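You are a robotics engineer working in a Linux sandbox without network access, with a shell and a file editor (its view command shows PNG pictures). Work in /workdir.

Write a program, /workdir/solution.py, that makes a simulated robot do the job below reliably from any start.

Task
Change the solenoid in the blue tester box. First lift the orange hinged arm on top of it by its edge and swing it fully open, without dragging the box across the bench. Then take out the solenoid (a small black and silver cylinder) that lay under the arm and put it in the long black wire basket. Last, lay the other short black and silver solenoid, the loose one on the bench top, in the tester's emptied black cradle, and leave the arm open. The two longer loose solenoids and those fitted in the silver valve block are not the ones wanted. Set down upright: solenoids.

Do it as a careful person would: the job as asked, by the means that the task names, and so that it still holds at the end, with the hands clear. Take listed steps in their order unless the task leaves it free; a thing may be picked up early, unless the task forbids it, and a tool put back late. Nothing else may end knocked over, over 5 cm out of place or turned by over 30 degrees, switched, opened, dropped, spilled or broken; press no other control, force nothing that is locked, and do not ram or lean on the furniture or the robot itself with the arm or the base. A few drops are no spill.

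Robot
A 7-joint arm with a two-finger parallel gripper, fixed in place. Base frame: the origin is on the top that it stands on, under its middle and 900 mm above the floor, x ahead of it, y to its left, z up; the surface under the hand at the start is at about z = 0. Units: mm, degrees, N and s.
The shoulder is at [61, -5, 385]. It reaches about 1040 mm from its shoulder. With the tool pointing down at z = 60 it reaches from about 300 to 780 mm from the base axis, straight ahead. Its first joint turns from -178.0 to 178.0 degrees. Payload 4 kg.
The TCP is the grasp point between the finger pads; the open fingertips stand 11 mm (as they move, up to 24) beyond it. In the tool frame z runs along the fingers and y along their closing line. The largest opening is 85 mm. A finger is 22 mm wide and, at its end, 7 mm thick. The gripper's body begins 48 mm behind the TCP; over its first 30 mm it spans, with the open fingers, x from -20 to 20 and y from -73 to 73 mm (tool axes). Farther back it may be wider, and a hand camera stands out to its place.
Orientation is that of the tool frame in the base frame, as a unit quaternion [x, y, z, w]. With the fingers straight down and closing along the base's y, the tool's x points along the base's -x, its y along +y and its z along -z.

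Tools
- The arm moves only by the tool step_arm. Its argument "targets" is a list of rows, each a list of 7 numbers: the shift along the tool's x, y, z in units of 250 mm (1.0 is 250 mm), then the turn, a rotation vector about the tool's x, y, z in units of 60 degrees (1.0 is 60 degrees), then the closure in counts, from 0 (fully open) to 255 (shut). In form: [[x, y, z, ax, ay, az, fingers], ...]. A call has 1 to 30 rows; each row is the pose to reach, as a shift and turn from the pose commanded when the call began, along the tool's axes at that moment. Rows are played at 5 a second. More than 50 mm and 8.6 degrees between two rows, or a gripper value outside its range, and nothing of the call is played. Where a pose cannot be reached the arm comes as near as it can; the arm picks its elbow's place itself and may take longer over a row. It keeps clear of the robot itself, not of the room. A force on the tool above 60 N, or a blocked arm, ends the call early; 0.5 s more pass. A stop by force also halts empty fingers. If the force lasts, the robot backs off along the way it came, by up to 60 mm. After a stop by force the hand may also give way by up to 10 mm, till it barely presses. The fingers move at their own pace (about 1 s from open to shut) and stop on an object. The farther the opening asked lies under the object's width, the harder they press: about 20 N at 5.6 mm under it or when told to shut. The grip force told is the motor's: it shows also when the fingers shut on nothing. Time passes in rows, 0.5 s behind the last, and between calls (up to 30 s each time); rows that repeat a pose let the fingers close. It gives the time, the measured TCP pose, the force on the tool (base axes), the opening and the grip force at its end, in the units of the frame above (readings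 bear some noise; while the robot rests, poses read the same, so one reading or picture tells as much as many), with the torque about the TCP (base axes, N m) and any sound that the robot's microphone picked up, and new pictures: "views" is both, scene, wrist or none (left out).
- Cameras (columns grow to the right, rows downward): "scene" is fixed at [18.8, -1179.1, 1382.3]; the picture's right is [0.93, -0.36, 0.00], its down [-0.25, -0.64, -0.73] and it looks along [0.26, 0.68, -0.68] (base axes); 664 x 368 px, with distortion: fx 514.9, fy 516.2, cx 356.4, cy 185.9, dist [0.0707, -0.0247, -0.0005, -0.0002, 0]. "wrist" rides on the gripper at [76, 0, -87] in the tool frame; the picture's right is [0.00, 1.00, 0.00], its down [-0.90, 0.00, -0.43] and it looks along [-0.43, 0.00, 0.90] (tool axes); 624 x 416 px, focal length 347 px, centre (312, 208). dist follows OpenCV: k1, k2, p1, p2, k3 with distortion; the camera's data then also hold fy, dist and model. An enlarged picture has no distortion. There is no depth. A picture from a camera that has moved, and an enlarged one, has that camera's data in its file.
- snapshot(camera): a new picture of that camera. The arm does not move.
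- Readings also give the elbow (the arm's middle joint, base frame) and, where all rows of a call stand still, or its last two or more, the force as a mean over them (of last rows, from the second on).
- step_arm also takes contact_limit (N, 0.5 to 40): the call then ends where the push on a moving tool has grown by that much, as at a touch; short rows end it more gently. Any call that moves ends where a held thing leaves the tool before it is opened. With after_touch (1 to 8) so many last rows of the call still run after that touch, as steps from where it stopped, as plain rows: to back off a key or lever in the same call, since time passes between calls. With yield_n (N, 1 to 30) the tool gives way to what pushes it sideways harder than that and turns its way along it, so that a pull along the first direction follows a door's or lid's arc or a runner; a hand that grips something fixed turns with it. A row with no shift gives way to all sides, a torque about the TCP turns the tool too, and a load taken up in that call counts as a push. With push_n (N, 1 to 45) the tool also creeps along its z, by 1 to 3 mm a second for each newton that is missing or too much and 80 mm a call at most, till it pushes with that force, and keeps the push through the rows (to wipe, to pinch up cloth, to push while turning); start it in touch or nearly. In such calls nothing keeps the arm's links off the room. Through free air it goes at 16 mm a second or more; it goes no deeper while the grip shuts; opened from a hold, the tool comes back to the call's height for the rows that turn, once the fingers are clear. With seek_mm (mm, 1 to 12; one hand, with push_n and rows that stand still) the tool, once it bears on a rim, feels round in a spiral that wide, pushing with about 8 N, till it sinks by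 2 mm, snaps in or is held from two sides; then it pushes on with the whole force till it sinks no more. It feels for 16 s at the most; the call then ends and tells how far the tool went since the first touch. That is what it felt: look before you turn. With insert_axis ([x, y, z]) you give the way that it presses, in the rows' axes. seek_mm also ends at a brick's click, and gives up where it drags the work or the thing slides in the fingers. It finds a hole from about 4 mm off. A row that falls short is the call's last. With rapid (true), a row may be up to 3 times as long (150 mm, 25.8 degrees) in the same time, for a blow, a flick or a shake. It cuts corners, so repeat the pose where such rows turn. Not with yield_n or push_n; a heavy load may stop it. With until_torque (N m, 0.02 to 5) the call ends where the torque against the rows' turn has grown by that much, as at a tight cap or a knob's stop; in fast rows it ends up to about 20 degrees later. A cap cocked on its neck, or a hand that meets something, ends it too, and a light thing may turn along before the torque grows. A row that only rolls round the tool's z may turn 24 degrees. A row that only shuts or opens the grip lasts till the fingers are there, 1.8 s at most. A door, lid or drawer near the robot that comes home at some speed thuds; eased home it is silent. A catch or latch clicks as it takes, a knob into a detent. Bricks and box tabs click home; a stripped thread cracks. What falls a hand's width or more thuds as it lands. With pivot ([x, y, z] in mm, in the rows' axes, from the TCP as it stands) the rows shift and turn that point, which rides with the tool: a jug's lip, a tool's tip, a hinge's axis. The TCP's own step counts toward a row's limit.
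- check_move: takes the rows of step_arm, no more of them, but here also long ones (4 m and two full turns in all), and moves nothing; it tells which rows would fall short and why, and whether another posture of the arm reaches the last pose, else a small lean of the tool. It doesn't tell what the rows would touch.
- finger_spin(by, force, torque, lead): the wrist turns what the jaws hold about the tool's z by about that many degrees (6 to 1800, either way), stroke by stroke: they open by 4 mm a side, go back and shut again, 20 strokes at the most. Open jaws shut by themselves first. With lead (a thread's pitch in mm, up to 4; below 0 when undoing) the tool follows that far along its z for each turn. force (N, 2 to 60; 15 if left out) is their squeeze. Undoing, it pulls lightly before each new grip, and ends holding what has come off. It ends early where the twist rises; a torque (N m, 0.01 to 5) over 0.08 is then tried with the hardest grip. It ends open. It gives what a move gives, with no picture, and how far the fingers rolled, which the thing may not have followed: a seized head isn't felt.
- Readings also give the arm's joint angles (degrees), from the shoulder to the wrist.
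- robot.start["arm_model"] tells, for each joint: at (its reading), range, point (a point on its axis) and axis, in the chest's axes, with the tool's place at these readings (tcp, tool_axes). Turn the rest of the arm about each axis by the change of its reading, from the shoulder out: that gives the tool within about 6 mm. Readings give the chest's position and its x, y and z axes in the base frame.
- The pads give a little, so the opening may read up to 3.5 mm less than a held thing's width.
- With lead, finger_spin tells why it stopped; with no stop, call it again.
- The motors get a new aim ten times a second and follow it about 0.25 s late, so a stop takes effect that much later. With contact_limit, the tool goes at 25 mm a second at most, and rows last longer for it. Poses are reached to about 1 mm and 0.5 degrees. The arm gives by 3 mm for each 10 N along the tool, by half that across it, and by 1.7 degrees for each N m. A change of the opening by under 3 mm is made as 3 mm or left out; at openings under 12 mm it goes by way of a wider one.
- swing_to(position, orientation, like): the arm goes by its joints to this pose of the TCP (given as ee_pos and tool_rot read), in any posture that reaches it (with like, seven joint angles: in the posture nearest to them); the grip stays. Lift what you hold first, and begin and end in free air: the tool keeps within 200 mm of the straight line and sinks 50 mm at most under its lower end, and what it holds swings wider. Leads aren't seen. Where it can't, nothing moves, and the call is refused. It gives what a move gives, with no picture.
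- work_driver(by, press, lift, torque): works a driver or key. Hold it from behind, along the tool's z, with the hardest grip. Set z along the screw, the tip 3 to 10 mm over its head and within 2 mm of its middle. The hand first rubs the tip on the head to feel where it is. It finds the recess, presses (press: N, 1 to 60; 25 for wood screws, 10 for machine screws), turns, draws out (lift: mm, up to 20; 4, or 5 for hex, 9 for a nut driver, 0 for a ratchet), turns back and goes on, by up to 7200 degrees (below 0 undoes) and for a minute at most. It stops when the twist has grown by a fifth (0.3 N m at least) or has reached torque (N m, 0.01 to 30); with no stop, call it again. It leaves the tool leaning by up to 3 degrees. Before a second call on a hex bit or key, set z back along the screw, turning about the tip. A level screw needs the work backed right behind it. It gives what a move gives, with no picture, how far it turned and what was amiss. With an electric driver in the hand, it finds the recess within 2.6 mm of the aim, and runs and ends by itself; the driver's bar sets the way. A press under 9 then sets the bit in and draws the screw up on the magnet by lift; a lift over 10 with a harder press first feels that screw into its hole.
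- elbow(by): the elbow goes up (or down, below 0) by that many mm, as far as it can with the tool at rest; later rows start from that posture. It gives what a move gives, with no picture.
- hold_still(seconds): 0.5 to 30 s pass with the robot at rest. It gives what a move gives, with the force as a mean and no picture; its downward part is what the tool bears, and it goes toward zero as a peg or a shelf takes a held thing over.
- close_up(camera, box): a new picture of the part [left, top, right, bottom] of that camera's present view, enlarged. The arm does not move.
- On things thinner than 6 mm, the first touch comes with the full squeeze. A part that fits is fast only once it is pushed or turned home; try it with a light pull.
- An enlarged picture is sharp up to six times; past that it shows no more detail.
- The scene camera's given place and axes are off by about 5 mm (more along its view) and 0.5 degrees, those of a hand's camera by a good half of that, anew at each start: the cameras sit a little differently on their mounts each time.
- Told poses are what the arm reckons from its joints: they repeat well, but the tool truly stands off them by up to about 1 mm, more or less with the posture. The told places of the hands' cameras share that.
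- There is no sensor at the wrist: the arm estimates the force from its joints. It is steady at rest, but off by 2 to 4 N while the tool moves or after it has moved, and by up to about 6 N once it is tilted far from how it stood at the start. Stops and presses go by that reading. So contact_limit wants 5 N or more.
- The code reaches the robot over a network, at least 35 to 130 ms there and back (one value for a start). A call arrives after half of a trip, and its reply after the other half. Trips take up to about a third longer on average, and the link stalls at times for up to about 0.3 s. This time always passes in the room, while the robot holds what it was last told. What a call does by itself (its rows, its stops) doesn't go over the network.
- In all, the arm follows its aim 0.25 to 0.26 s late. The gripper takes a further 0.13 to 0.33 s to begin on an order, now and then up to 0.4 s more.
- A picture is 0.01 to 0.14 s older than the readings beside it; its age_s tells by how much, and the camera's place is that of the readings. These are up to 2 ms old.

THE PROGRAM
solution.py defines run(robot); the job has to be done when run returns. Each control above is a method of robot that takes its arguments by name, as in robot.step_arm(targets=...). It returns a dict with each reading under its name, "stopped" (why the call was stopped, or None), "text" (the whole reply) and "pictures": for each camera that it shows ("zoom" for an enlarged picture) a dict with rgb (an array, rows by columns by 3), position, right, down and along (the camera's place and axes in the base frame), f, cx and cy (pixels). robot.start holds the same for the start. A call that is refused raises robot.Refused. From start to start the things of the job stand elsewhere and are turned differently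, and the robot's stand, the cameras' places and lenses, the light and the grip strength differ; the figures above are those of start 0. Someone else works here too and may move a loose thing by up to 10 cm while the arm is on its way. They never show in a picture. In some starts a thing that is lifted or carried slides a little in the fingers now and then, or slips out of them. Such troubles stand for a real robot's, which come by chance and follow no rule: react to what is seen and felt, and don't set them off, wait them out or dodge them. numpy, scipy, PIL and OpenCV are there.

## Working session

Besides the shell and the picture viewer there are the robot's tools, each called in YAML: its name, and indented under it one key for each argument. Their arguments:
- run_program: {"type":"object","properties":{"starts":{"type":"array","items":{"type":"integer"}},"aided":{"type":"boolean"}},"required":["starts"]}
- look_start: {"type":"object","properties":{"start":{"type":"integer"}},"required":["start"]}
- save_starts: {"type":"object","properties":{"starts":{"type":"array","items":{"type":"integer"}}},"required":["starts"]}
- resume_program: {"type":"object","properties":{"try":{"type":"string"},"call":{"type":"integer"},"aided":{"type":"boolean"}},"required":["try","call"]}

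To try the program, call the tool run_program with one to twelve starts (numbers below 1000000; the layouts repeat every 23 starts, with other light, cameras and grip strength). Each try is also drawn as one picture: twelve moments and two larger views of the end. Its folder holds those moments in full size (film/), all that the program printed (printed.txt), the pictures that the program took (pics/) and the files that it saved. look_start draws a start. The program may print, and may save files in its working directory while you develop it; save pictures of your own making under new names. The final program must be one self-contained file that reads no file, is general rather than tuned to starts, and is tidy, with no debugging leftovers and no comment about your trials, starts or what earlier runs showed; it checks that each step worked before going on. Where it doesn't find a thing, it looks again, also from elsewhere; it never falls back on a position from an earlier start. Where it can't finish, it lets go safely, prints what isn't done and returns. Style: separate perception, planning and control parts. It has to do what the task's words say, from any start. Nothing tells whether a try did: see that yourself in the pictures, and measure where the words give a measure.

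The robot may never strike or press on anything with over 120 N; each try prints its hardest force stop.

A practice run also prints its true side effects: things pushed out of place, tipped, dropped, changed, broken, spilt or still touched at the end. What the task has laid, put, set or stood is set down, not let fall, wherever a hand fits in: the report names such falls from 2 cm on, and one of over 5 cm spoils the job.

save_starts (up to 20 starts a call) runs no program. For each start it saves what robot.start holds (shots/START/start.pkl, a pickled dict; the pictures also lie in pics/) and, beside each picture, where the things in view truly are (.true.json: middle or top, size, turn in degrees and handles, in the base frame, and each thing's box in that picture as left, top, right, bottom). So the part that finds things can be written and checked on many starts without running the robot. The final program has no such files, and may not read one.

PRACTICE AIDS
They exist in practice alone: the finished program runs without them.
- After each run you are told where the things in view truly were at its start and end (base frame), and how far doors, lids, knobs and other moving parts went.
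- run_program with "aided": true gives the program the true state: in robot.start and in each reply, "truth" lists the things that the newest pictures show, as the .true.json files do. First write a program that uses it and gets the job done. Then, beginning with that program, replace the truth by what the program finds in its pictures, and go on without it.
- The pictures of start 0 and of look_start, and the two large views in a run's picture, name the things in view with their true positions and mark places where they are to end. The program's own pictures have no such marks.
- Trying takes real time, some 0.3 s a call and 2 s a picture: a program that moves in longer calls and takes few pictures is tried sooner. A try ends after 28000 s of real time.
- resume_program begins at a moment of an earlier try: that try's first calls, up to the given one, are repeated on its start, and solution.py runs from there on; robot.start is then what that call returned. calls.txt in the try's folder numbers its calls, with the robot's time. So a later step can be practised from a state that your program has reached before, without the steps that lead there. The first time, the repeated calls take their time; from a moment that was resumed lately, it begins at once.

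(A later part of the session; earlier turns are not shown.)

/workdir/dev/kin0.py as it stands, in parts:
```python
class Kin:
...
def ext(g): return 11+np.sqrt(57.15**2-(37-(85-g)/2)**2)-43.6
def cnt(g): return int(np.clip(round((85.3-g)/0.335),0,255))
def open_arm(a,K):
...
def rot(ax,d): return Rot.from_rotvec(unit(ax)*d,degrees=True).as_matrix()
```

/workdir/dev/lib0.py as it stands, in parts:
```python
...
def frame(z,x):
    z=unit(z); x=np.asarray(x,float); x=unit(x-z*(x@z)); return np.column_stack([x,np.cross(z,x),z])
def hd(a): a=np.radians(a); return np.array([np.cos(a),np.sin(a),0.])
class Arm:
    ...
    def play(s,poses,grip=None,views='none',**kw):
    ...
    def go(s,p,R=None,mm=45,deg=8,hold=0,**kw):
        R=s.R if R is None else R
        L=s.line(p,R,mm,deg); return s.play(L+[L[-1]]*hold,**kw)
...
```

run_program:
  starts: [7]
  aided: true

```text
start 7: the program ran to its end; ended at 135 s after 70 calls; force stops 0; side effects: none; picture: runs/006_start7/film.png
truly, at the start (base frame, mm): probe arm middle [562.0, 109.0, 115.0], turned to 0.1 degrees (shut -9.0, open 106.0); spare solenoid middle [550.0, 86.0, 94.0], turned -45.0 degrees; mesh basket top [890.0, -99.0, 5.0], turned -25.0 degrees; lock-up solenoid middle [173.0, -226.0, 16.0], turned 136.0 degrees; tester cradle top [544.0, 92.0, 79.0], turned -45.0 degrees; solenoid tester middle [544.0, 92.0, 60.0], turned -45.0 degrees; tester on key middle [516.0, 7.0, 35.0], slid to -0.0 (shut 0.0, open 2.0); test key middle [544.0, -22.0, 35.0], slid to -0.0 (shut 0.0, open 2.0); solenoid tester plug middle [723.0, 328.0, 200.0], turned -45.0 degrees; servo cover middle [375.0, -49.0, 6.0], turned -45.0 degrees; steel parts dish middle [474.0, -134.0, 21.0], turned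 -45.0 degrees; solenoid tester cord middle [664.0, 264.0, 38.0]; funnel middle [276.0, 50.0, 63.0], turned -45.0 degrees; bath lid middle [311.0, 396.0, 205.0], turned -45.0 degrees
truly, at the end (base frame, mm): spare solenoid middle [496.0, -362.0, 11.0], turned -42.0 degrees; mesh basket top [890.0, -99.0, 5.0], turned -25.0 degrees; lock-up solenoid middle [173.0, -226.0, 16.0], turned 136.0 degrees; tester cradle top [544.0, 92.0, 79.0], turned -45.0 degrees; solenoid tester middle [544.0, 92.0, 60.0], turned -45.0 degrees; ring pliers middle [723.0, -448.0, 6.0], turned -45.0 degrees; steel parts dish middle [474.0, -134.0, 21.0], turned -45.0 degrees; valve body bolt middle [737.0, -310.0, 4.0], turned 176.0 degrees; valve body bolt middle [735.0, -299.0, 4.0], turned -156.0 degrees; valve body bolt middle [738.0, -279.0, 4.0], turned 178.0 degrees; valve body bolt middle [743.0, -264.0, 4.0], turned 175.0 degrees; pliers handle middle [748.0, -491.0, 6.0], turned to -0.0 degrees (shut 0.0, open 24.0); servo cover middle [375.0, -49.0, 6.0], turned -45.0 degrees; test key middle [544.0, -22.0, 35.0], slid to -0.0 (shut 0.0, open 2.0); tester on key middle [516.0, 7.0, 35.0], slid to -0.0 (shut 0.0, open 2.0)
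truly, parts that move: probe arm turns from -9 (shut) to 106 (open) degrees: 0.1 at the start, 0.1 to 106 on the way, 106 at the end; tester on key slides from 0 (shut) to 2 (open) mm: -0 at the start, -0 to -0 on the way, -0 at the end; test key slides from 0 (shut) to 2 (open) mm: -0 at the start, -0 to -0 on the way, -0 at the end; bath heat key slides from 0 (shut) to 2 (open) mm: -0 at the start, -0 to -0 on the way, -0 at the end; bath start key slides from 0 (shut) to 2 (open) mm: -0 at the start, -0 to -0 on the way, -0 at the end; pliers handle turns from 0 (shut) to 24 (open) degrees: -0 at the start, -0 to -0 on the way, -0 at the end
p_z': [60.0, 91.0]}
PUT 51 roll 0 pitch 20 h 9 [-0.3, -0.4, -1.3] -> [ 2. -1. 16.] -45.0 0 [0.0, 31.0]
grip 50.7 39.2 [-0.1, -0.1, -0.9]
lifted 50.7 {'name': 'spare solenoid', 'centre': [472.0, -381.0, 76.0], 'size': [51.0, 24.0, 31.0], 'yaw': -45.0, 'tilt': 0, 'foot_top_z': [60.0, 91.0]}
PUT 51 roll 0 pitch 35 h 15 [-0.8, 0.3, -1.5] -> [ 6. -7. 16.] -45.0 0 [0.0, 31.0]
grip 50.7 39.3 [-0.1, 0.8, 0.7]
STOP time_s: 106.4
ee_pos: [475.4, -388.1, 86.9]
tool_rot: [0.924, 0.383, 0.001, 0.001]
force: [-1.3, 0.8, -4.0]
wrist_torque: [-0.07, -0.13, -0.22]
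grip_width: 41.1
grasp_force: 0.0
joint angles: [-41.1, 55.8, 3.9, 79.9, -4.6, 44.3, 91.6]
elbow: [318.8, -233.1, 621.2]
joints allow a turn about the tool's z of: [310.0, -130.0]
chest position: [-0.1, 0.0, 384.9]
chest axes: [[1.0, 0.0, 0.0], [0.0, 1.0, 0.0], [0.0, 0.0, 1.0]]
stopped in row 4: the held thing left the tool; the commanded pose is now the measured one
lifted 41.1 {'name': 'spare solenoid', 'centre': [466.0, -377.0, 16.0], 'size': [51.0, 24.0, 31.0], 'yaw': -41.0, 'tilt': 0, 'foot_top_z': [0.0, 31.0]}
short 3.3120086524676347 time_s: 113.4
ee_pos: [476.4, -386.6, 41.5]
tool_rot: [0.889, 0.367, -0.104, -0.252]
force: [0.1, -1.4, 2.6]
mean force: [-0.18, -1.19, 3.0]
wrist_torque: [0.23, -0.29, 0.04]
grip_width: 41.1
grasp_force: 0.3
joint angles: [-43.6, 96.0, -16.5, 1.2, 15.4, 114.5, 87.9]
elbow: [359.1, -292.9, 341.9]
joints allow a turn about the tool's z of: [0.0, 0.0]
chest position: [-0.1, 0.0, 384.9]
chest axes: [[1.0, 0.0, 0.0001], [0.0, 1.0, 0.0], [-0.0001, 0.0, 1.0]]
short 39.53865997606661 time_s: 116.4
ee_pos: [474.8, -385.7, 39.4]
tool_rot: [0.888, 0.368, -0.103, -0.255]
force: [1.5, 0.0, -2.5]
wrist_torque: [0.28, 0.16, 0.17]
grip_width: 67.3
grasp_force: 0.1
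joint angles: [-43.9, 95.6, -16.5, 2.7, 15.2, 113.7, 87.9]
elbow: [358.1, -294.1, 345.0]
out of reach, approached as far as the arm can: row 1 (row 1: joint 4 at its end (1 is at the shoulder); short by 38.0 mm and 0.0 degrees)
joints allow a turn about the tool's z of: [260.0, -80.0]
chest position: [-0.1, 0.0, 384.9]
chest axes: [[1.0, 0.0, 0.0], [0.0, 1.0, 0.0], [0.0, 0.0, 1.0]]
PUT 51 roll 0 pitch -35 h 15 [0.1, -1.4, 2.6] -> [-6.  4. 16.] -42.0 0 [0.0, 31.0]
grip 24.1 37.4 [-1.0, -0.5, -0.2]
lifted 23.7 {'name': 'spare solenoid', 'centre': [465.0, -375.0, 75.0], 'size': [51.0, 24.0, 31.0], 'yaw': -42.0, 'tilt': 0, 'foot_top_z': [59.0, 90.0]}
PUT 24 roll 0 pitch 0 h 30 [-1.4, -1.9, -1.3] -> [26. 18. 11.] -42.0 108 [-5.0, 27.0]
```

```bash
cd /workdir; grep -E "^(PUT|grip |lifted|STOP|short)" runs/006_start7/printed.txt | cut -c1-200; cat runs/006_start7/calls.txt | head -14
```

```text
grip 50.7 41.7 [-0.2, -1.2, 3.8]
lifted 50.7 {'name': 'spare solenoid', 'centre': [548.0, 85.0, 152.0], 'size': [51.0, 24.0, 31.0], 'yaw': -45.0, 'tilt': 1, 'foot_top_z': [136.0, 168.0]}
PUT 51 roll 0 pitch 0 h 1 [-0.1, -1.6, 0.7] -> [-1. -2. 16.] -45.0 0 [0.0, 31.0]
grip 50.7 39.3 [-0.8, -1.5, -1.4]
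lifted 50.7 {'name': 'spare solenoid', 'centre': [470.0, -382.0, 75.0], 'size': [51.0, 24.0, 31.0], 'yaw': -45.0, 'tilt': 0, 'foot_top_z': [60.0, 91.0]}
PUT 51 roll 6 pitch 0 h 1 [-0.7, -1.2, -1.4] -> [ 1.  1. 16.] -45.0 0 [0.0, 31.0]
grip 50.7 39.4 [0.5, 0.3, -1.9]
lifted 50.7 {'name': 'spare solenoid', 'centre': [471.0, -379.0, 75.0], 'size': [51.0, 24.0, 31.0], 'yaw': -45.0, 'tilt': 0, 'foot_top_z': [60.0, 91.0]}
PUT 51 roll 0 pitch 0 h 15 [-1.4, -1.6, -0.8] -> [-2.  2. 16.] -45.0 0 [0.0, 31.0]
grip 50.7 39.7 [0.0, -0.8, -0.1]
lifted 50.7 {'name': 'spare solenoid', 'centre': [468.0, -378.0, 75.0], 'size': [51.0, 24.0, 31.0], 'yaw': -45.0, 'tilt': 0, 'foot_top_z': [60.0, 91.0]}
PUT 51 roll 0 pitch 20 h 9 [-0.3, -0.4, -1.3] -> [ 2. -1. 16.] -45.0 0 [0.0, 31.0]
grip 50.7 39.2 [-0.1, -0.1, -0.9]
lifted 50.7 {'name': 'spare solenoid', 'centre': [472.0, -381.0, 76.0], 'size': [51.0, 24.0, 31.0], 'yaw': -45.0, 'tilt': 0, 'foot_top_z': [60.0, 91.0]}
PUT 51 roll 0 pitch 35 h 15 [-0.8, 0.3, -1.5] -> [ 6. -7. 16.] -45.0 0 [0.0, 31.0]
grip 50.7 39.3 [-0.1, 0.8, 0.7]
STOP time_s: 106.4
lifted 41.1 {'name': 'spare solenoid', 'centre': [466.0, -377.0, 16.0], 'size': [51.0, 24.0, 31.0], 'yaw': -41.0, 'tilt': 0, 'foot_top_z': [0.0, 31.0]}
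short 3.3120086524676347 time_s: 113.4
short 39.53865997606661 time_s: 116.4
PUT 51 roll 0 pitch -35 h 15 [0.1, -1.4, 2.6] -> [-6.  4. 16.] -42.0 0 [0.0, 31.0]
grip 24.1 37.4 [-1.0, -0.5, -0.2]
lifted 23.7 {'name': 'spare solenoid', 'centre': [465.0, -375.0, 75.0], 'size': [51.0, 24.0, 31.0], 'yaw': -42.0, 'tilt': 0, 'foot_top_z': [59.0, 90.0]}
PUT 24 roll 0 pitch 0 h 30 [-1.4, -1.9, -1.3] -> [26. 18. 11.] -42.0 108 [-5.0, 27.0]
1 6.8 s swing_to
2 9.2 s step_arm
3 10.8 s step_arm
4 17.4 s step_arm
5 18.4 s step_arm
6 22.0 s step_arm
7 23.6 s step_arm
8 25.8 s step_arm
9 27.0 s step_arm
10 28.0 s step_arm
11 31.6 s step_arm
12 33.5 s step_arm
13 35.5 s step_arm
14 37.3 s step_arm
```

```bash
cd /workdir/dev; cat > e5.py <<'E'
def run(robot):
    a=Arm(robot); T=a.T; K=Kin(robot.start); cs=robot.start['pictures']['scene']
    key=int(round(robot.start['ee_pos'][0]))
    c,u,v=open_arm(a,K)
    N='spare solenoid'
    def pick(depth):
        for _ in range(3):
            s=np.array(T[N]['centre']); y=T[N]['yaw']; ax=hd(y); g=51
            s[2]=T[N]['foot_top_z'][0]+12
            x=hd(y+90)
            if x@s<0: x=-x
            R=frame(-Z,x); p=s+Z*(ext(g)-depth)
            a.go(p+Z*40,R,grip=cnt(g+14)); a.go(p,mm=15,hold=1)
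            o=a.play([(a.p,a.R)]*3,grip=cnt(g-10))
            o=a.go(p+Z*50,mm=20)
            if o['grip_width']>48: break
            print('SLIP'); a.go(p+Z*90,grip=cnt(70),views='wrist'); print(T[N])
        return R,ax,ext(g)-depth,g
    def put(P,R,ax,off,g,roll=0,pitch=0,h=0):
        D=rot(np.cross(ax,Z),pitch)@rot(ax,roll); R2=D@R
        p=P+Z*(12+h)-R2[:,2]*off
        o=a.go(p,R2,mm=20,hold=1); f=o['force']
        a.play([(a.p,a.R)]*4,grip=cnt(g+12)); o=a.go(P+Z*90,R,views='wrist',mm=15)
        print('PUT',g,'roll',roll,'pitch',pitch,'h',h,'->',np.array(T[N]['centre'])-P,T[N]['yaw'],T[N]['tilt'])
    P=np.array([440,-350,0.])
    G=pick(5); a.go(a.p+Z*60); a.go(P+Z*200)
    put(P,*G,h=1)
    seqs={
     441:[(9,0,1),(12,0,1),(15,0,1),(18,0,1),(22,0,1),(27,0,1),(33,0,1)],
     494:[(0,0,20),(0,0,30),(0,0,40),(3,0,20),(3,0,30),(3,0,40),(6,0,20),(6,0,30),(6,0,40)],
     543:[(0,25,15),(0,25,22),(0,25,30),(0,25,40),(3,25,15),(3,25,22),(3,25,30),(6,25,15),(6,25,22),(6,25,30)],
     398:[(0,-15,15),(0,-15,22),(0,-15,30),(0,-15,40),(3,-15,15),(3,-15,22),(3,-15,30),(6,-15,15),(6,-15,22),(6,-15,30)]}
    for r,p,h in seqs[key]:
        if T[N]['tilt']>40: break
        G=pick(5); put(P,*G,r,p,h)
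E
cat lib0.py kin0.py e5.py > ../solution.py
```

```text
(no output)
```

run_program:
  starts: [4,1,2,3]
  aided: true

```text
start 4: the program ran to its end; ended at 228 s after 114 calls; force stops 2, the hardest at 66 N; side effects: tester was pushed out of place; dish was pushed out of place; picture: runs/007_start4/film.png
truly, at the start (base frame, mm): probe arm middle [597.0, 74.0, 115.0], turned to 0.1 degrees (shut -9.0, open 106.0); spare solenoid middle [586.0, 51.0, 94.0], turned -45.0 degrees; mesh basket top [916.0, -106.0, 5.0], turned -30.0 degrees; lock-up solenoid middle [294.0, -270.0, 16.0], turned -81.0 degrees; tester cradle top [580.0, 57.0, 79.0], turned -45.0 degrees; solenoid tester middle [580.0, 57.0, 60.0], turned -45.0 degrees; tester on key middle [551.0, -29.0, 35.0], slid to -0.0 (shut 0.0, open 2.0); test key middle [579.0, -57.0, 35.0], slid to -0.0 (shut 0.0, open 2.0); steel parts dish middle [509.0, -170.0, 21.0], turned -45.0 degrees
truly, at the end (base frame, mm): probe arm middle [591.0, -115.0, 115.0], turned to 0.1 degrees (shut -9.0, open 106.0); spare solenoid middle [591.0, -142.0, 94.0], turned -37.0 degrees; lock-up solenoid middle [294.0, -270.0, 16.0], turned -81.0 degrees; tester cradle top [576.0, -134.0, 79.0], turned -38.0 degrees; solenoid tester middle [576.0, -134.0, 60.0], turned -38.0 degrees; steel parts dish middle [463.0, -324.0, 21.0], turned -99.0 degrees; tester on key middle [559.0, -222.0, 35.0], slid to -0.0 (shut 0.0, open 2.0); test key middle [590.0, -247.0, 35.0], slid to -0.0 (shut 0.0, open 2.0); servo cover middle [410.0, -85.0, 6.0], turned -45.0 degrees; spacer sleeve middle [730.0, -364.0, 4.0], turned -45.0 degrees; ring pliers middle [758.0, -483.0, 6.0], turned -45.0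 degrees; valve body bolt middle [770.0, -334.0, 4.0], turned -156.0 degrees; valve body bolt middle [772.0, -346.0, 4.0], turned 176.0 degrees; valve body bolt middle [773.0, -314.0, 4.0], turned 178.0 degrees; valve body bolt middle [779.0, -300.0, 4.0], turned 175.0 degrees; funnel middle [311.0, 14.0, 63.0], turned -45.0 degrees
truly, parts that move: probe arm turns from -9 (shut) to 106 (open) degrees: 0.1 at the start, -0.2 to 106 on the way, 0.1 at the end; tester on key slides from 0 (shut) to 2 (open) mm: -0 at the start, -0 to -0 on the way, -0 at the end; test key slides from 0 (shut) to 2 (open) mm: -0 at the start, -0 to -0 on the way, -0 at the end; bath heat key slides from 0 (shut) to 2 (open) mm: -0 at the start, -0 to -0 on the way, -0 at the end; bath start key slides from 0 (shut) to 2 (open) mm: -0 at the start, -0 to -0 on the way, -0 at the end
: [-0.46, 0.37, 0.08]
grip_width: 62.9
grasp_force: 0.1
joint angles: [-50.0, 51.6, -11.5, 91.6, 15.3, 37.3, 75.6]
elbow: [267.1, -256.0, 646.9]
joints allow a turn about the tool's z of: [310.0, -130.0]
chest position: [0.0, -0.2, 384.9]
chest axes: [[1.0, 0.0, 0.0], [0.0, 1.0, 0.0], [0.0, 0.0, 1.0]]
stops so far: 2, the hardest at 66 N
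PUT 51 roll 27 pitch 0 h 1 -> [151. 207.  94.] -37.0 0
short 13.391964457227168 time_s: 217.1
ee_pos: [587.1, -137.7, 118.6]
tool_rot: [0.894, 0.447, -0.005, -0.01]
force: [-13.0, 10.2, 26.7]
wrist_torque: [-0.11, 0.46, 0.07]
grip_width: 74.9
grasp_force: 26.6
joint angles: [-22.3, 52.2, -13.0, 83.1, 13.2, 47.4, 58.1]
elbow: [365.2, -130.9, 644.0]
joints allow a turn about the tool's z of: [290.0, -150.0]
chest position: [-0.2, -0.2, 384.9]
chest axes: [[1.0, 0.0, 0.0005], [0.0, 1.0, -0.0001], [-0.0005, 0.0001, 1.0]]
stops so far: 2, the hardest at 66 N
STOP time_s: 219.3
ee_pos: [594.0, -148.1, 144.4]
tool_rot: [0.895, 0.446, -0.005, 0.0]
force: [1.6, 2.4, 1.1]
wrist_torque: [-0.36, 0.25, 0.01]
grip_width: 61.1
grasp_force: 1.0
joint angles: [-22.6, 50.2, -12.9, 81.3, 13.3, 50.4, 58.6]
elbow: [355.9, -129.1, 655.0]
joints allow a turn about the tool's z of: [280.0, -150.0]
chest position: [0.0, -0.2, 384.9]
chest axes: [[1.0, 0.0, 0.0], [0.0, 1.0, 0.0], [0.0, 0.0, 1.0]]
stops so far: 2, the hardest at 66 N
stopped in row 2: the held thing left the tool; the commanded pose is now the measured one
short 16.251307002984547 time_s: 223.2
ee_pos: [442.9, -349.8, 38.5]
tool_rot: [0.853, 0.429, 0.267, -0.133]
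force: [8.0, 14.0, 22.4]
wrist_torque: [0.03, 0.06, 0.17]
grip_width: 41.6
grasp_force: 2.0
joint angles: [-80.1, 74.2, -38.2, 78.0, 7.4, 49.3, 110.1]
elbow: [123.0, -399.0, 502.9]
joints allow a turn about the tool's z of: [330.0, -100.0]
chest position: [-0.1, -0.1, 384.9]
chest axes: [[1.0, 0.0, 0.0003], [0.0, 1.0, -0.0002], [-0.0003, 0.0002, 1.0]]
stops so far: 2, the hardest at 66 N
short 15.34405422305331 time_s: 227.7
ee_pos: [432.4, -356.2, 78.2]
tool_rot: [0.897, 0.442, -0.013, 0.007]
force: [1.7, 0.7, 0.5]
wrist_torque: [-0.09, 0.17, -0.07]
grip_width: 63.2
grasp_force: 0.1
joint angles: [-50.4, 53.1, -12.5, 92.1, 19.7, 36.8, 79.4]
elbow: [270.0, -262.0, 639.1]
joints allow a turn about the tool's z of: [320.0, -130.0]
chest position: [0.0, -0.2, 384.9]
chest axes: [[1.0, 0.0001, 0.0], [-0.0001, 1.0, 0.0], [0.0, 0.0, 1.0]]
stops so far: 2, the hardest at 66 N
PUT 51 roll 33 pitch 0 h 1 -> [151. 208.  94.] -37.0 0

start 1: the program ran to its end; ended at 294 s after 187 calls; force stops 20, the hardest at 62 N; side effects: none; picture: runs/007_start1/film.png
truly, at the start (base frame, mm): probe arm middle [526.0, 74.0, 115.0], turned to 0.1 degrees (shut -9.0, open 106.0); spare solenoid middle [515.0, 51.0, 94.0], turned -45.0 degrees; mesh basket top [868.0, -75.0, 5.0], turned -57.0 degrees; lock-up solenoid middle [219.0, -417.0, 16.0], turned -57.0 degrees; tester cradle top [509.0, 57.0, 79.0], turned -45.0 degrees; solenoid tester middle [509.0, 57.0, 60.0], turned -45.0 degrees; steel parts dish middle [438.0, -170.0, 21.0], turned -45.0 degrees; test key middle [509.0, -57.0, 35.0], slid to -0.0 (shut 0.0, open 2.0); tester on key middle [480.0, -29.0, 35.0], slid to -0.0 (shut 0.0, open 2.0); servo cover middle [339.0, -85.0, 6.0],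 turned -45.0 degrees; spacer sleeve middle [659.0, -364.0, 4.0], turned -45.0 degrees; valve body bolt middle [708.0, -300.0, 4.0], turned 175.0 degrees; valve body bolt middle [703.0, -314.0, 4.0], turned 178.0 degrees; valve body bolt middle [700.0, -334.0, 4.0], turned -156.0 degrees; valve body bolt middle [701.0, -346.0, 4.0], turned 176.0 degrees
truly, at the end (base frame, mm): lock-up solenoid middle [219.0, -417.0, 16.0], turned -57.0 degrees; solenoid tester middle [512.0, 81.0, 60.0], turned -46.0 degrees; steel parts dish middle [438.0, -170.0, 21.0], turned -45.0 degrees; test key middle [509.0, -33.0, 35.0], slid to -0.0 (shut 0.0, open 2.0); tester on key middle [482.0, -4.0, 35.0], slid to -0.0 (shut 0.0, open 2.0); servo cover middle [339.0, -85.0, 6.0], turned -45.0 degrees; funnel middle [240.0, 14.0, 63.0], turned -45.0 degrees; mesh basket middle [868.0, -75.0, 72.0], turned -57.0 degrees; ring pliers middle [688.0, -483.0, 6.0], turned -45.0 degrees
truly, parts that move: probe arm turns from -9 (shut) to 106 (open) degrees: 0.1 at the start, -0.3 to 106 on the way, 0.1 at the end; test key slides from 0 (shut) to 2 (open) mm: -0 at the start, -0 to -0 on the way, -0 at the end; tester on key slides from 0 (shut) to 2 (open) mm: -0 at the start, -0 to -0 on the way, -0 at the end
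5, -0.06]
grip_width: 42.9
grasp_force: 3.3
joint angles: [-29.7, 86.4, -95.4, 100.3, -94.4, -94.4, 153.1]
elbow: [417.9, -219.1, 416.7]
joints allow a turn about the tool's z of: [360.0, -20.0]
chest position: [0.1, 0.1, 384.7]
chest axes: [[1.0, 0.0, 0.0002], [0.0, 1.0, 0.0], [-0.0002, 0.0, 1.0]]
stops so far: 20, the hardest at 62 N
stopped in row 3: the force on the tool passed its limit at 60 N (the readings are from after the stop); the commanded pose is now the measured one
STOP time_s: 287.6
ee_pos: [516.3, 80.4, 152.1]
tool_rot: [0.927, 0.375, 0.0, 0.0]
force: [-0.5, 1.5, -1.1]
wrist_torque: [-0.18, -0.06, -0.17]
grip_width: 40.8
grasp_force: 0.1
joint angles: [-29.4, 85.5, -96.6, 100.6, -95.7, -95.6, 152.3]
elbow: [418.9, -217.0, 424.0]
joints allow a turn about the tool's z of: [360.0, -20.0]
chest position: [0.1, 0.1, 384.7]
chest axes: [[1.0, 0.0, 0.0], [0.0, 1.0, 0.0], [0.0, 0.0, 1.0]]
stops so far: 20, the hardest at 62 N
stopped in row 1: the held thing left the tool; the commanded pose is now the measured one
SLIP
{'name': 'spare solenoid', 'centre': [518.0, 79.0, 94.0], 'size': [51.0, 24.0, 31.0], 'yaw': -46.0, 'tilt': 0, 'foot_top_z': [79.0, 110.0]}
short 236.19020886465486 time_s: 291.4
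ee_pos: [479.1, -128.0, 133.9]
tool_rot: [0.928, 0.373, 0.022, -0.01]
force: [0.3, 1.8, -0.7]
wrist_torque: [-0.36, -0.2, -0.16]
grip_width: 69.6
grasp_force: 0.1
joint angles: [-57.1, 98.7, -108.9, 107.6, -87.0, -107.7, 175.2]
elbow: [275.2, -357.1, 327.0]
out of reach, approached as far as the arm can: row 12 (row 12: joint 7 at its end (1 is at the shoulder); short by 19.0 mm and 0.0 degrees)
joints allow a turn about the tool's z of: [350.0, 0.0]
chest position: [0.1, 0.1, 384.7]
chest axes: [[1.0, 0.0, 0.0], [0.0, 1.0, 0.0], [0.0, 0.0, 1.0]]
stops so far: 20, the hardest at 62 N
short 227.1803028433583 time_s: 293.9
ee_pos: [478.2, -130.3, 133.4]
tool_rot: [0.928, 0.373, 0.022, -0.01]
force: [-0.2, 1.8, -0.6]
wrist_torque: [-0.35, 0.02, -0.23]
grip_width: 62.7
grasp_force: 0.0
joint angles: [-57.2, 99.4, -109.6, 107.7, -86.5, -108.6, 175.5]
elbow: [274.0, -357.0, 322.3]
out of reach, approached as far as the arm can: row 1 (row 1: joint 7 at its end (1 is at the shoulder); short by 12.0 mm and 0.0 degrees)
joints allow a turn about the tool's z of: [350.0, 0.0]
chest position: [0.1, 0.1, 384.7]
chest axes: [[1.0, 0.0, 0.0], [0.0, 1.0, 0.0], [0.0, 0.0, 1.0]]
stops so far: 20, the hardest at 62 N
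PUT 51 roll 6 pitch 0 h 40 -> [ 78. 429.  94.] -46.0 0

start 2: the program ran to its end; ended at 351 s after 194 calls; force stops 29, the hardest at 65 N; side effects: tester was pushed out of place; picture: runs/007_start2/film.png
truly, at the start (base frame, mm): probe arm middle [526.0, 74.0, 115.0], turned to 0.1 degrees (shut -9.0, open 106.0); spare solenoid middle [515.0, 51.0, 94.0], turned -45.0 degrees; mesh basket top [920.0, -75.0, 5.0], turned -38.0 degrees; lock-up solenoid middle [302.0, -225.0, 16.0], turned 80.0 degrees; tester cradle top [509.0, 57.0, 79.0], turned -45.0 degrees; solenoid tester middle [509.0, 57.0, 60.0], turned -45.0 degrees; test key middle [509.0, -57.0, 35.0], slid to -0.0 (shut 0.0, open 2.0); tester on key middle [480.0, -29.0, 35.0], slid to -0.0 (shut 0.0, open 2.0); solenoid tester plug middle [688.0, 292.0, 200.0], turned -45.0 degrees; steel parts dish middle [438.0, -170.0, 21.0], turned -45.0 degrees; solenoid tester cord middle [628.0, 229.0, 38.0]; servo cover middle [339.0, -85.0, 6.0], turned -45.0 degrees; funnel middle [240.0, 14.0, 63.0], turned -45.0 degrees
truly, at the end (base frame, mm): probe arm middle [538.0, 14.0, 115.0], turned to 0.1 degrees (shut -9.0, open 106.0); mesh basket top [920.0, -75.0, 5.0], turned -38.0 degrees; lock-up solenoid middle [302.0, -225.0, 16.0], turned 80.0 degrees; solenoid tester middle [519.0, -1.0, 60.0], turned -52.0 degrees; steel parts dish middle [439.0, -169.0, 21.0], turned -46.0 degrees; valve body bolt middle [700.0, -334.0, 4.0], turned -156.0 degrees; valve body bolt middle [701.0, -346.0, 4.0], turned 176.0 degrees; ring pliers middle [688.0, -483.0, 6.0], turned -45.0 degrees; valve body bolt middle [703.0, -314.0, 4.0], turned 178.0 degrees; valve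 body bolt middle [708.0, -300.0, 4.0], turned 175.0 degrees; servo cover middle [339.0, -85.0, 6.0], turned -45.0 degrees; pliers handle middle [712.0, -526.0, 6.0], turned to -0.0 degrees (shut 0.0, open 24.0); funnel middle [240.0, 14.0, 63.0], turned -45.0 degrees
truly, parts that move: probe arm turns from -9 (shut) to 106 (open) degrees: 0.1 at the start, -0.2 to 106 on the way, 0.1 at the end; test key slides from 0 (shut) to 2 (open) mm: -0 at the start, -0 to -0 on the way, -0 at the end; tester on key slides from 0 (shut) to 2 (open) mm: -0 at the start, -0 to -0 on the way, -0 at the end; bath heat key slides from 0 (shut) to 2 (open) mm: -0 at the start, -0 to -0 on the way, -0 at the end; bath start key slides from 0 (shut) to 2 (open) mm: -0 at the start, -0 to -0 on the way, -0 at the end; pliers handle turns from 0 (shut) to 24 (open) degrees: -0 at the start, -0 to -0 on the way, -0 at the end
.3, 152.2]
tool_rot: [0.945, 0.326, -0.001, -0.004]
force: [-1.5, 2.3, -1.8]
wrist_torque: [-0.27, -0.26, 0.05]
grip_width: 41.2
grasp_force: 0.6
joint angles: [26.4, 45.6, 42.2, 102.8, 139.3, -48.2, -106.1]
elbow: [335.2, 129.0, 676.0]
joints allow a turn about the tool's z of: [90.0, -310.0]
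chest position: [-0.0, 0.1, 384.6]
chest axes: [[1.0, 0.0, 0.0], [0.0, 1.0, 0.0], [0.0, 0.0, 1.0]]
stops so far: 28, the hardest at 65 N
stopped in row 1: the held thing left the tool; the commanded pose is now the measured one
SLIP
{'name': 'spare solenoid', 'centre': [525.0, -3.0, 94.0], 'size': [51.0, 24.0, 31.0], 'yaw': -52.0, 'tilt': 0, 'foot_top_z': [79.0, 110.0]}
short 25.41521980386771 time_s: 338.1
ee_pos: [526.5, -3.6, 132.3]
tool_rot: [0.945, 0.326, -0.001, -0.012]
force: [-12.7, -1.1, 50.0]
wrist_torque: [0.56, 0.49, 0.3]
grip_width: 69.8
grasp_force: 23.4
joint angles: [23.8, 47.9, 39.9, 102.3, 137.4, -46.9, -103.9]
elbow: [351.0, 120.8, 664.0]
joints allow a turn about the tool's z of: [90.0, -310.0]
chest position: [-0.3, 0.1, 384.6]
chest axes: [[1.0, 0.0, 0.0009], [0.0, 1.0, 0.0], [-0.0009, 0.0, 1.0]]
stops so far: 28, the hardest at 65 N
STOP time_s: 339.7
ee_pos: [528.0, -5.8, 139.9]
tool_rot: [0.948, 0.318, 0.0, 0.0]
force: [-2.3, -0.5, 6.7]
mean force: [-14.37, 0.26, 54.4]
wrist_torque: [-0.38, 0.1, 0.05]
grip_width: 38.1
grasp_force: 2.1
joint angles: [25.5, 47.3, 41.8, 102.5, 137.9, -47.0, -105.6]
elbow: [345.1, 128.0, 666.9]
joints allow a turn about the tool's z of: [90.0, -310.0]
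chest position: [-0.0, 0.1, 384.6]
chest axes: [[1.0, 0.0, 0.0002], [0.0, 1.0, 0.0], [-0.0002, 0.0, 1.0]]
stops so far: 29, the hardest at 65 N
stopped in row 3: the force on the tool passed its limit at 63 N (the readings are from after the stop); the commanded pose is now the measured one
short 4.211976233426626 time_s: 341.0
ee_pos: [525.1, -1.8, 152.9]
tool_rot: [0.948, 0.319, 0.001, -0.004]
force: [-2.1, -0.6, -2.3]
wrist_torque: [0.07, -0.36, 0.11]
grip_width: 40.3
grasp_force: 0.0
joint angles: [26.3, 45.8, 42.6, 102.7, 138.7, -48.5, -106.2]
elbow: [336.2, 129.0, 675.0]
joints allow a turn about the tool's z of: [90.0, -310.0]
chest position: [-0.0, 0.1, 384.6]
chest axes: [[1.0, 0.0, 0.0], [0.0, 1.0, 0.0], [0.0, 0.0, 1.0]]
stops so far: 29, the hardest at 65 N
SLIP
{'name': 'spare solenoid', 'centre': [524.0, -3.0, 94.0], 'size': [51.0, 24.0, 31.0], 'yaw': -52.0, 'tilt': 0, 'foot_top_z': [79.0, 110.0]}
PUT 51 roll 6 pitch 25 h 30 -> [ 84. 347.  94.] -52.0 0

start 3: the program ran to its end; ended at 212 s after 126 calls; force stops 1, the hardest at 66 N; side effects: dish was pushed out of place; cover plate was pushed out of place; tester was pushed out of place; tester cord was pushed out of place; picture: runs/007_start3/film.png
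truly, at the start (base frame, mm): probe arm middle [562.0, 109.0, 115.0], turned to 0.1 degrees (shut -9.0, open 106.0); spare solenoid middle [550.0, 86.0, 94.0], turned -45.0 degrees; mesh basket top [952.0, -55.0, 5.0], turned 149.0 degrees; lock-up solenoid middle [218.0, -317.0, 16.0], turned -9.0 degrees; tester cradle top [544.0, 92.0, 79.0], turned -45.0 degrees; solenoid tester middle [544.0, 92.0, 60.0], turned -45.0 degrees; steel parts dish middle [474.0, -134.0, 21.0], turned -45.0 degrees
truly, at the end (base frame, mm): probe arm middle [547.0, -35.0, 115.0], turned to 0.1 degrees (shut -9.0, open 106.0); spare solenoid middle [544.0, -66.0, 94.0], turned -37.0 degrees; mesh basket top [952.0, -55.0, 5.0], turned 149.0 degrees; lock-up solenoid middle [218.0, -317.0, 16.0], turned -9.0 degrees; tester cradle top [533.0, -55.0, 79.0], turned -36.0 degrees; solenoid tester middle [533.0, -55.0, 60.0], turned -36.0 degrees; tester on key middle [518.0, -144.0, 35.0], slid to -0.0 (shut 0.0, open 2.0); test key middle [550.0, -167.0, 35.0], slid to -0.0 (shut 0.0, open 2.0); steel parts dish middle [420.0, -230.0, 21.0], turned -85.0 degrees; servo cover middle [330.0, -106.0, 6.0], turned -76.0 degrees; solenoid tester cord middle [659.0, 173.0, 55.0]; funnel middle [276.0, 50.0, 63.0], turned -45.0 degrees; mesh basket middle [952.0, -55.0, 72.0], turned 149.0 degrees; ring pliers middle [723.0, -448.0, 6.0], turned -45.0 degrees; solenoid tester plug middle [723.0, 328.0, 200.0], turned -45.0 degrees
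truly, parts that move: probe arm turns from -9 (shut) to 106 (open) degrees: 0.1 at the start, -1.1 to 106 on the way, 0.1 at the end; tester on key slides from 0 (shut) to 2 (open) mm: -0 at the start, -0 to -0 on the way, -0 at the end; test key slides from 0 (shut) to 2 (open) mm: -0 at the start, -0 to -0 on the way, -0 at the end; pliers handle turns from 0 (shut) to 24 (open) degrees: -0 at the start, -0 to -0 on the way, -0 at the end
[0.1, 0.0, 384.8]
chest axes: [[1.0, 0.0, 0.0], [0.0, 1.0, 0.0], [0.0, 0.0, 1.0]]
stops so far: 1, the hardest at 66 N
short 13.88736613204844 time_s: 205.5
ee_pos: [540.3, -65.2, 120.2]
tool_rot: [0.921, 0.389, -0.007, -0.009]
force: [-19.9, 3.7, 29.2]
wrist_torque: [0.05, 0.27, 0.26]
grip_width: 73.2
grasp_force: 35.9
joint angles: [-44.8, 93.1, -99.8, 95.5, -89.2, -100.2, 175.3]
elbow: [349.0, -306.1, 368.1]
joints allow a turn about the tool's z of: [350.0, 0.0]
chest position: [-0.1, 0.0, 384.8]
chest axes: [[1.0, 0.0, 0.0006], [0.0, 1.0, -0.0001], [-0.0006, 0.0001, 1.0]]
stops so far: 1, the hardest at 66 N
STOP time_s: 207.8
ee_pos: [546.8, -69.6, 142.9]
tool_rot: [0.925, 0.381, -0.005, -0.008]
force: [-1.7, 0.6, 0.3]
wrist_torque: [-0.23, -0.31, 0.07]
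grip_width: 56.0
grasp_force: 1.5
joint angles: [-44.2, 92.3, -103.1, 93.9, -89.6, -103.4, 175.3]
elbow: [352.0, -303.1, 373.9]
joints allow a turn about the tool's z of: [350.0, 0.0]
chest position: [0.1, 0.0, 384.8]
chest axes: [[1.0, 0.0, 0.0], [0.0, 1.0, 0.0], [0.0, 0.0, 1.0]]
stops so far: 1, the hardest at 66 N
stopped in row 2: the held thing left the tool; the commanded pose is now the measured one
short 316.41318030735624 time_s: 208.6
ee_pos: [544.0, -67.0, 144.0]
tool_rot: [0.924, 0.381, -0.006, -0.012]
force: [-6.5, 10.6, 5.6]
wrist_torque: [-0.24, -0.29, -0.05]
grip_width: 42.0
grasp_force: 5.6
joint angles: [-44.3, 92.2, -103.2, 94.0, -90.3, -103.4, 175.1]
elbow: [351.9, -302.8, 375.0]
out of reach, approached as far as the arm can: row 1 (row 1: joint 7 at its end (1 is at the shoulder); short by 16.0 mm and 1.0 degrees)
joints allow a turn about the tool's z of: [350.0, 0.0]
chest position: [0.1, 0.0, 384.8]
chest axes: [[1.0, 0.0, 0.0001], [0.0, 1.0, 0.0], [-0.0001, 0.0, 1.0]]
stops so far: 1, the hardest at 66 N
short 296.23092343642986 time_s: 212.2
ee_pos: [541.8, -76.6, 141.4]
tool_rot: [0.926, 0.377, -0.005, -0.007]
force: [-0.6, 0.5, 0.2]
wrist_torque: [-0.24, -0.09, 0.26]
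grip_width: 62.8
grasp_force: 0.0
joint angles: [-44.8, 94.7, -106.0, 94.9, -87.6, -106.4, 175.0]
elbow: [348.9, -305.1, 357.0]
out of reach, approached as far as the arm can: row 1 (row 1: joint 7 at its end (1 is at the shoulder); short by 10.0 mm and 0.0 degrees)
joints allow a turn about the tool's z of: [350.0, 0.0]
chest position: [0.1, 0.0, 384.8]
chest axes: [[1.0, 0.0, 0.0], [0.0, 1.0, 0.0], [0.0, 0.0, 1.0]]
stops so far: 1, the hardest at 66 N
PUT 51 roll 6 pitch -15 h 30 -> [104. 284.  94.] -37.0 0
```

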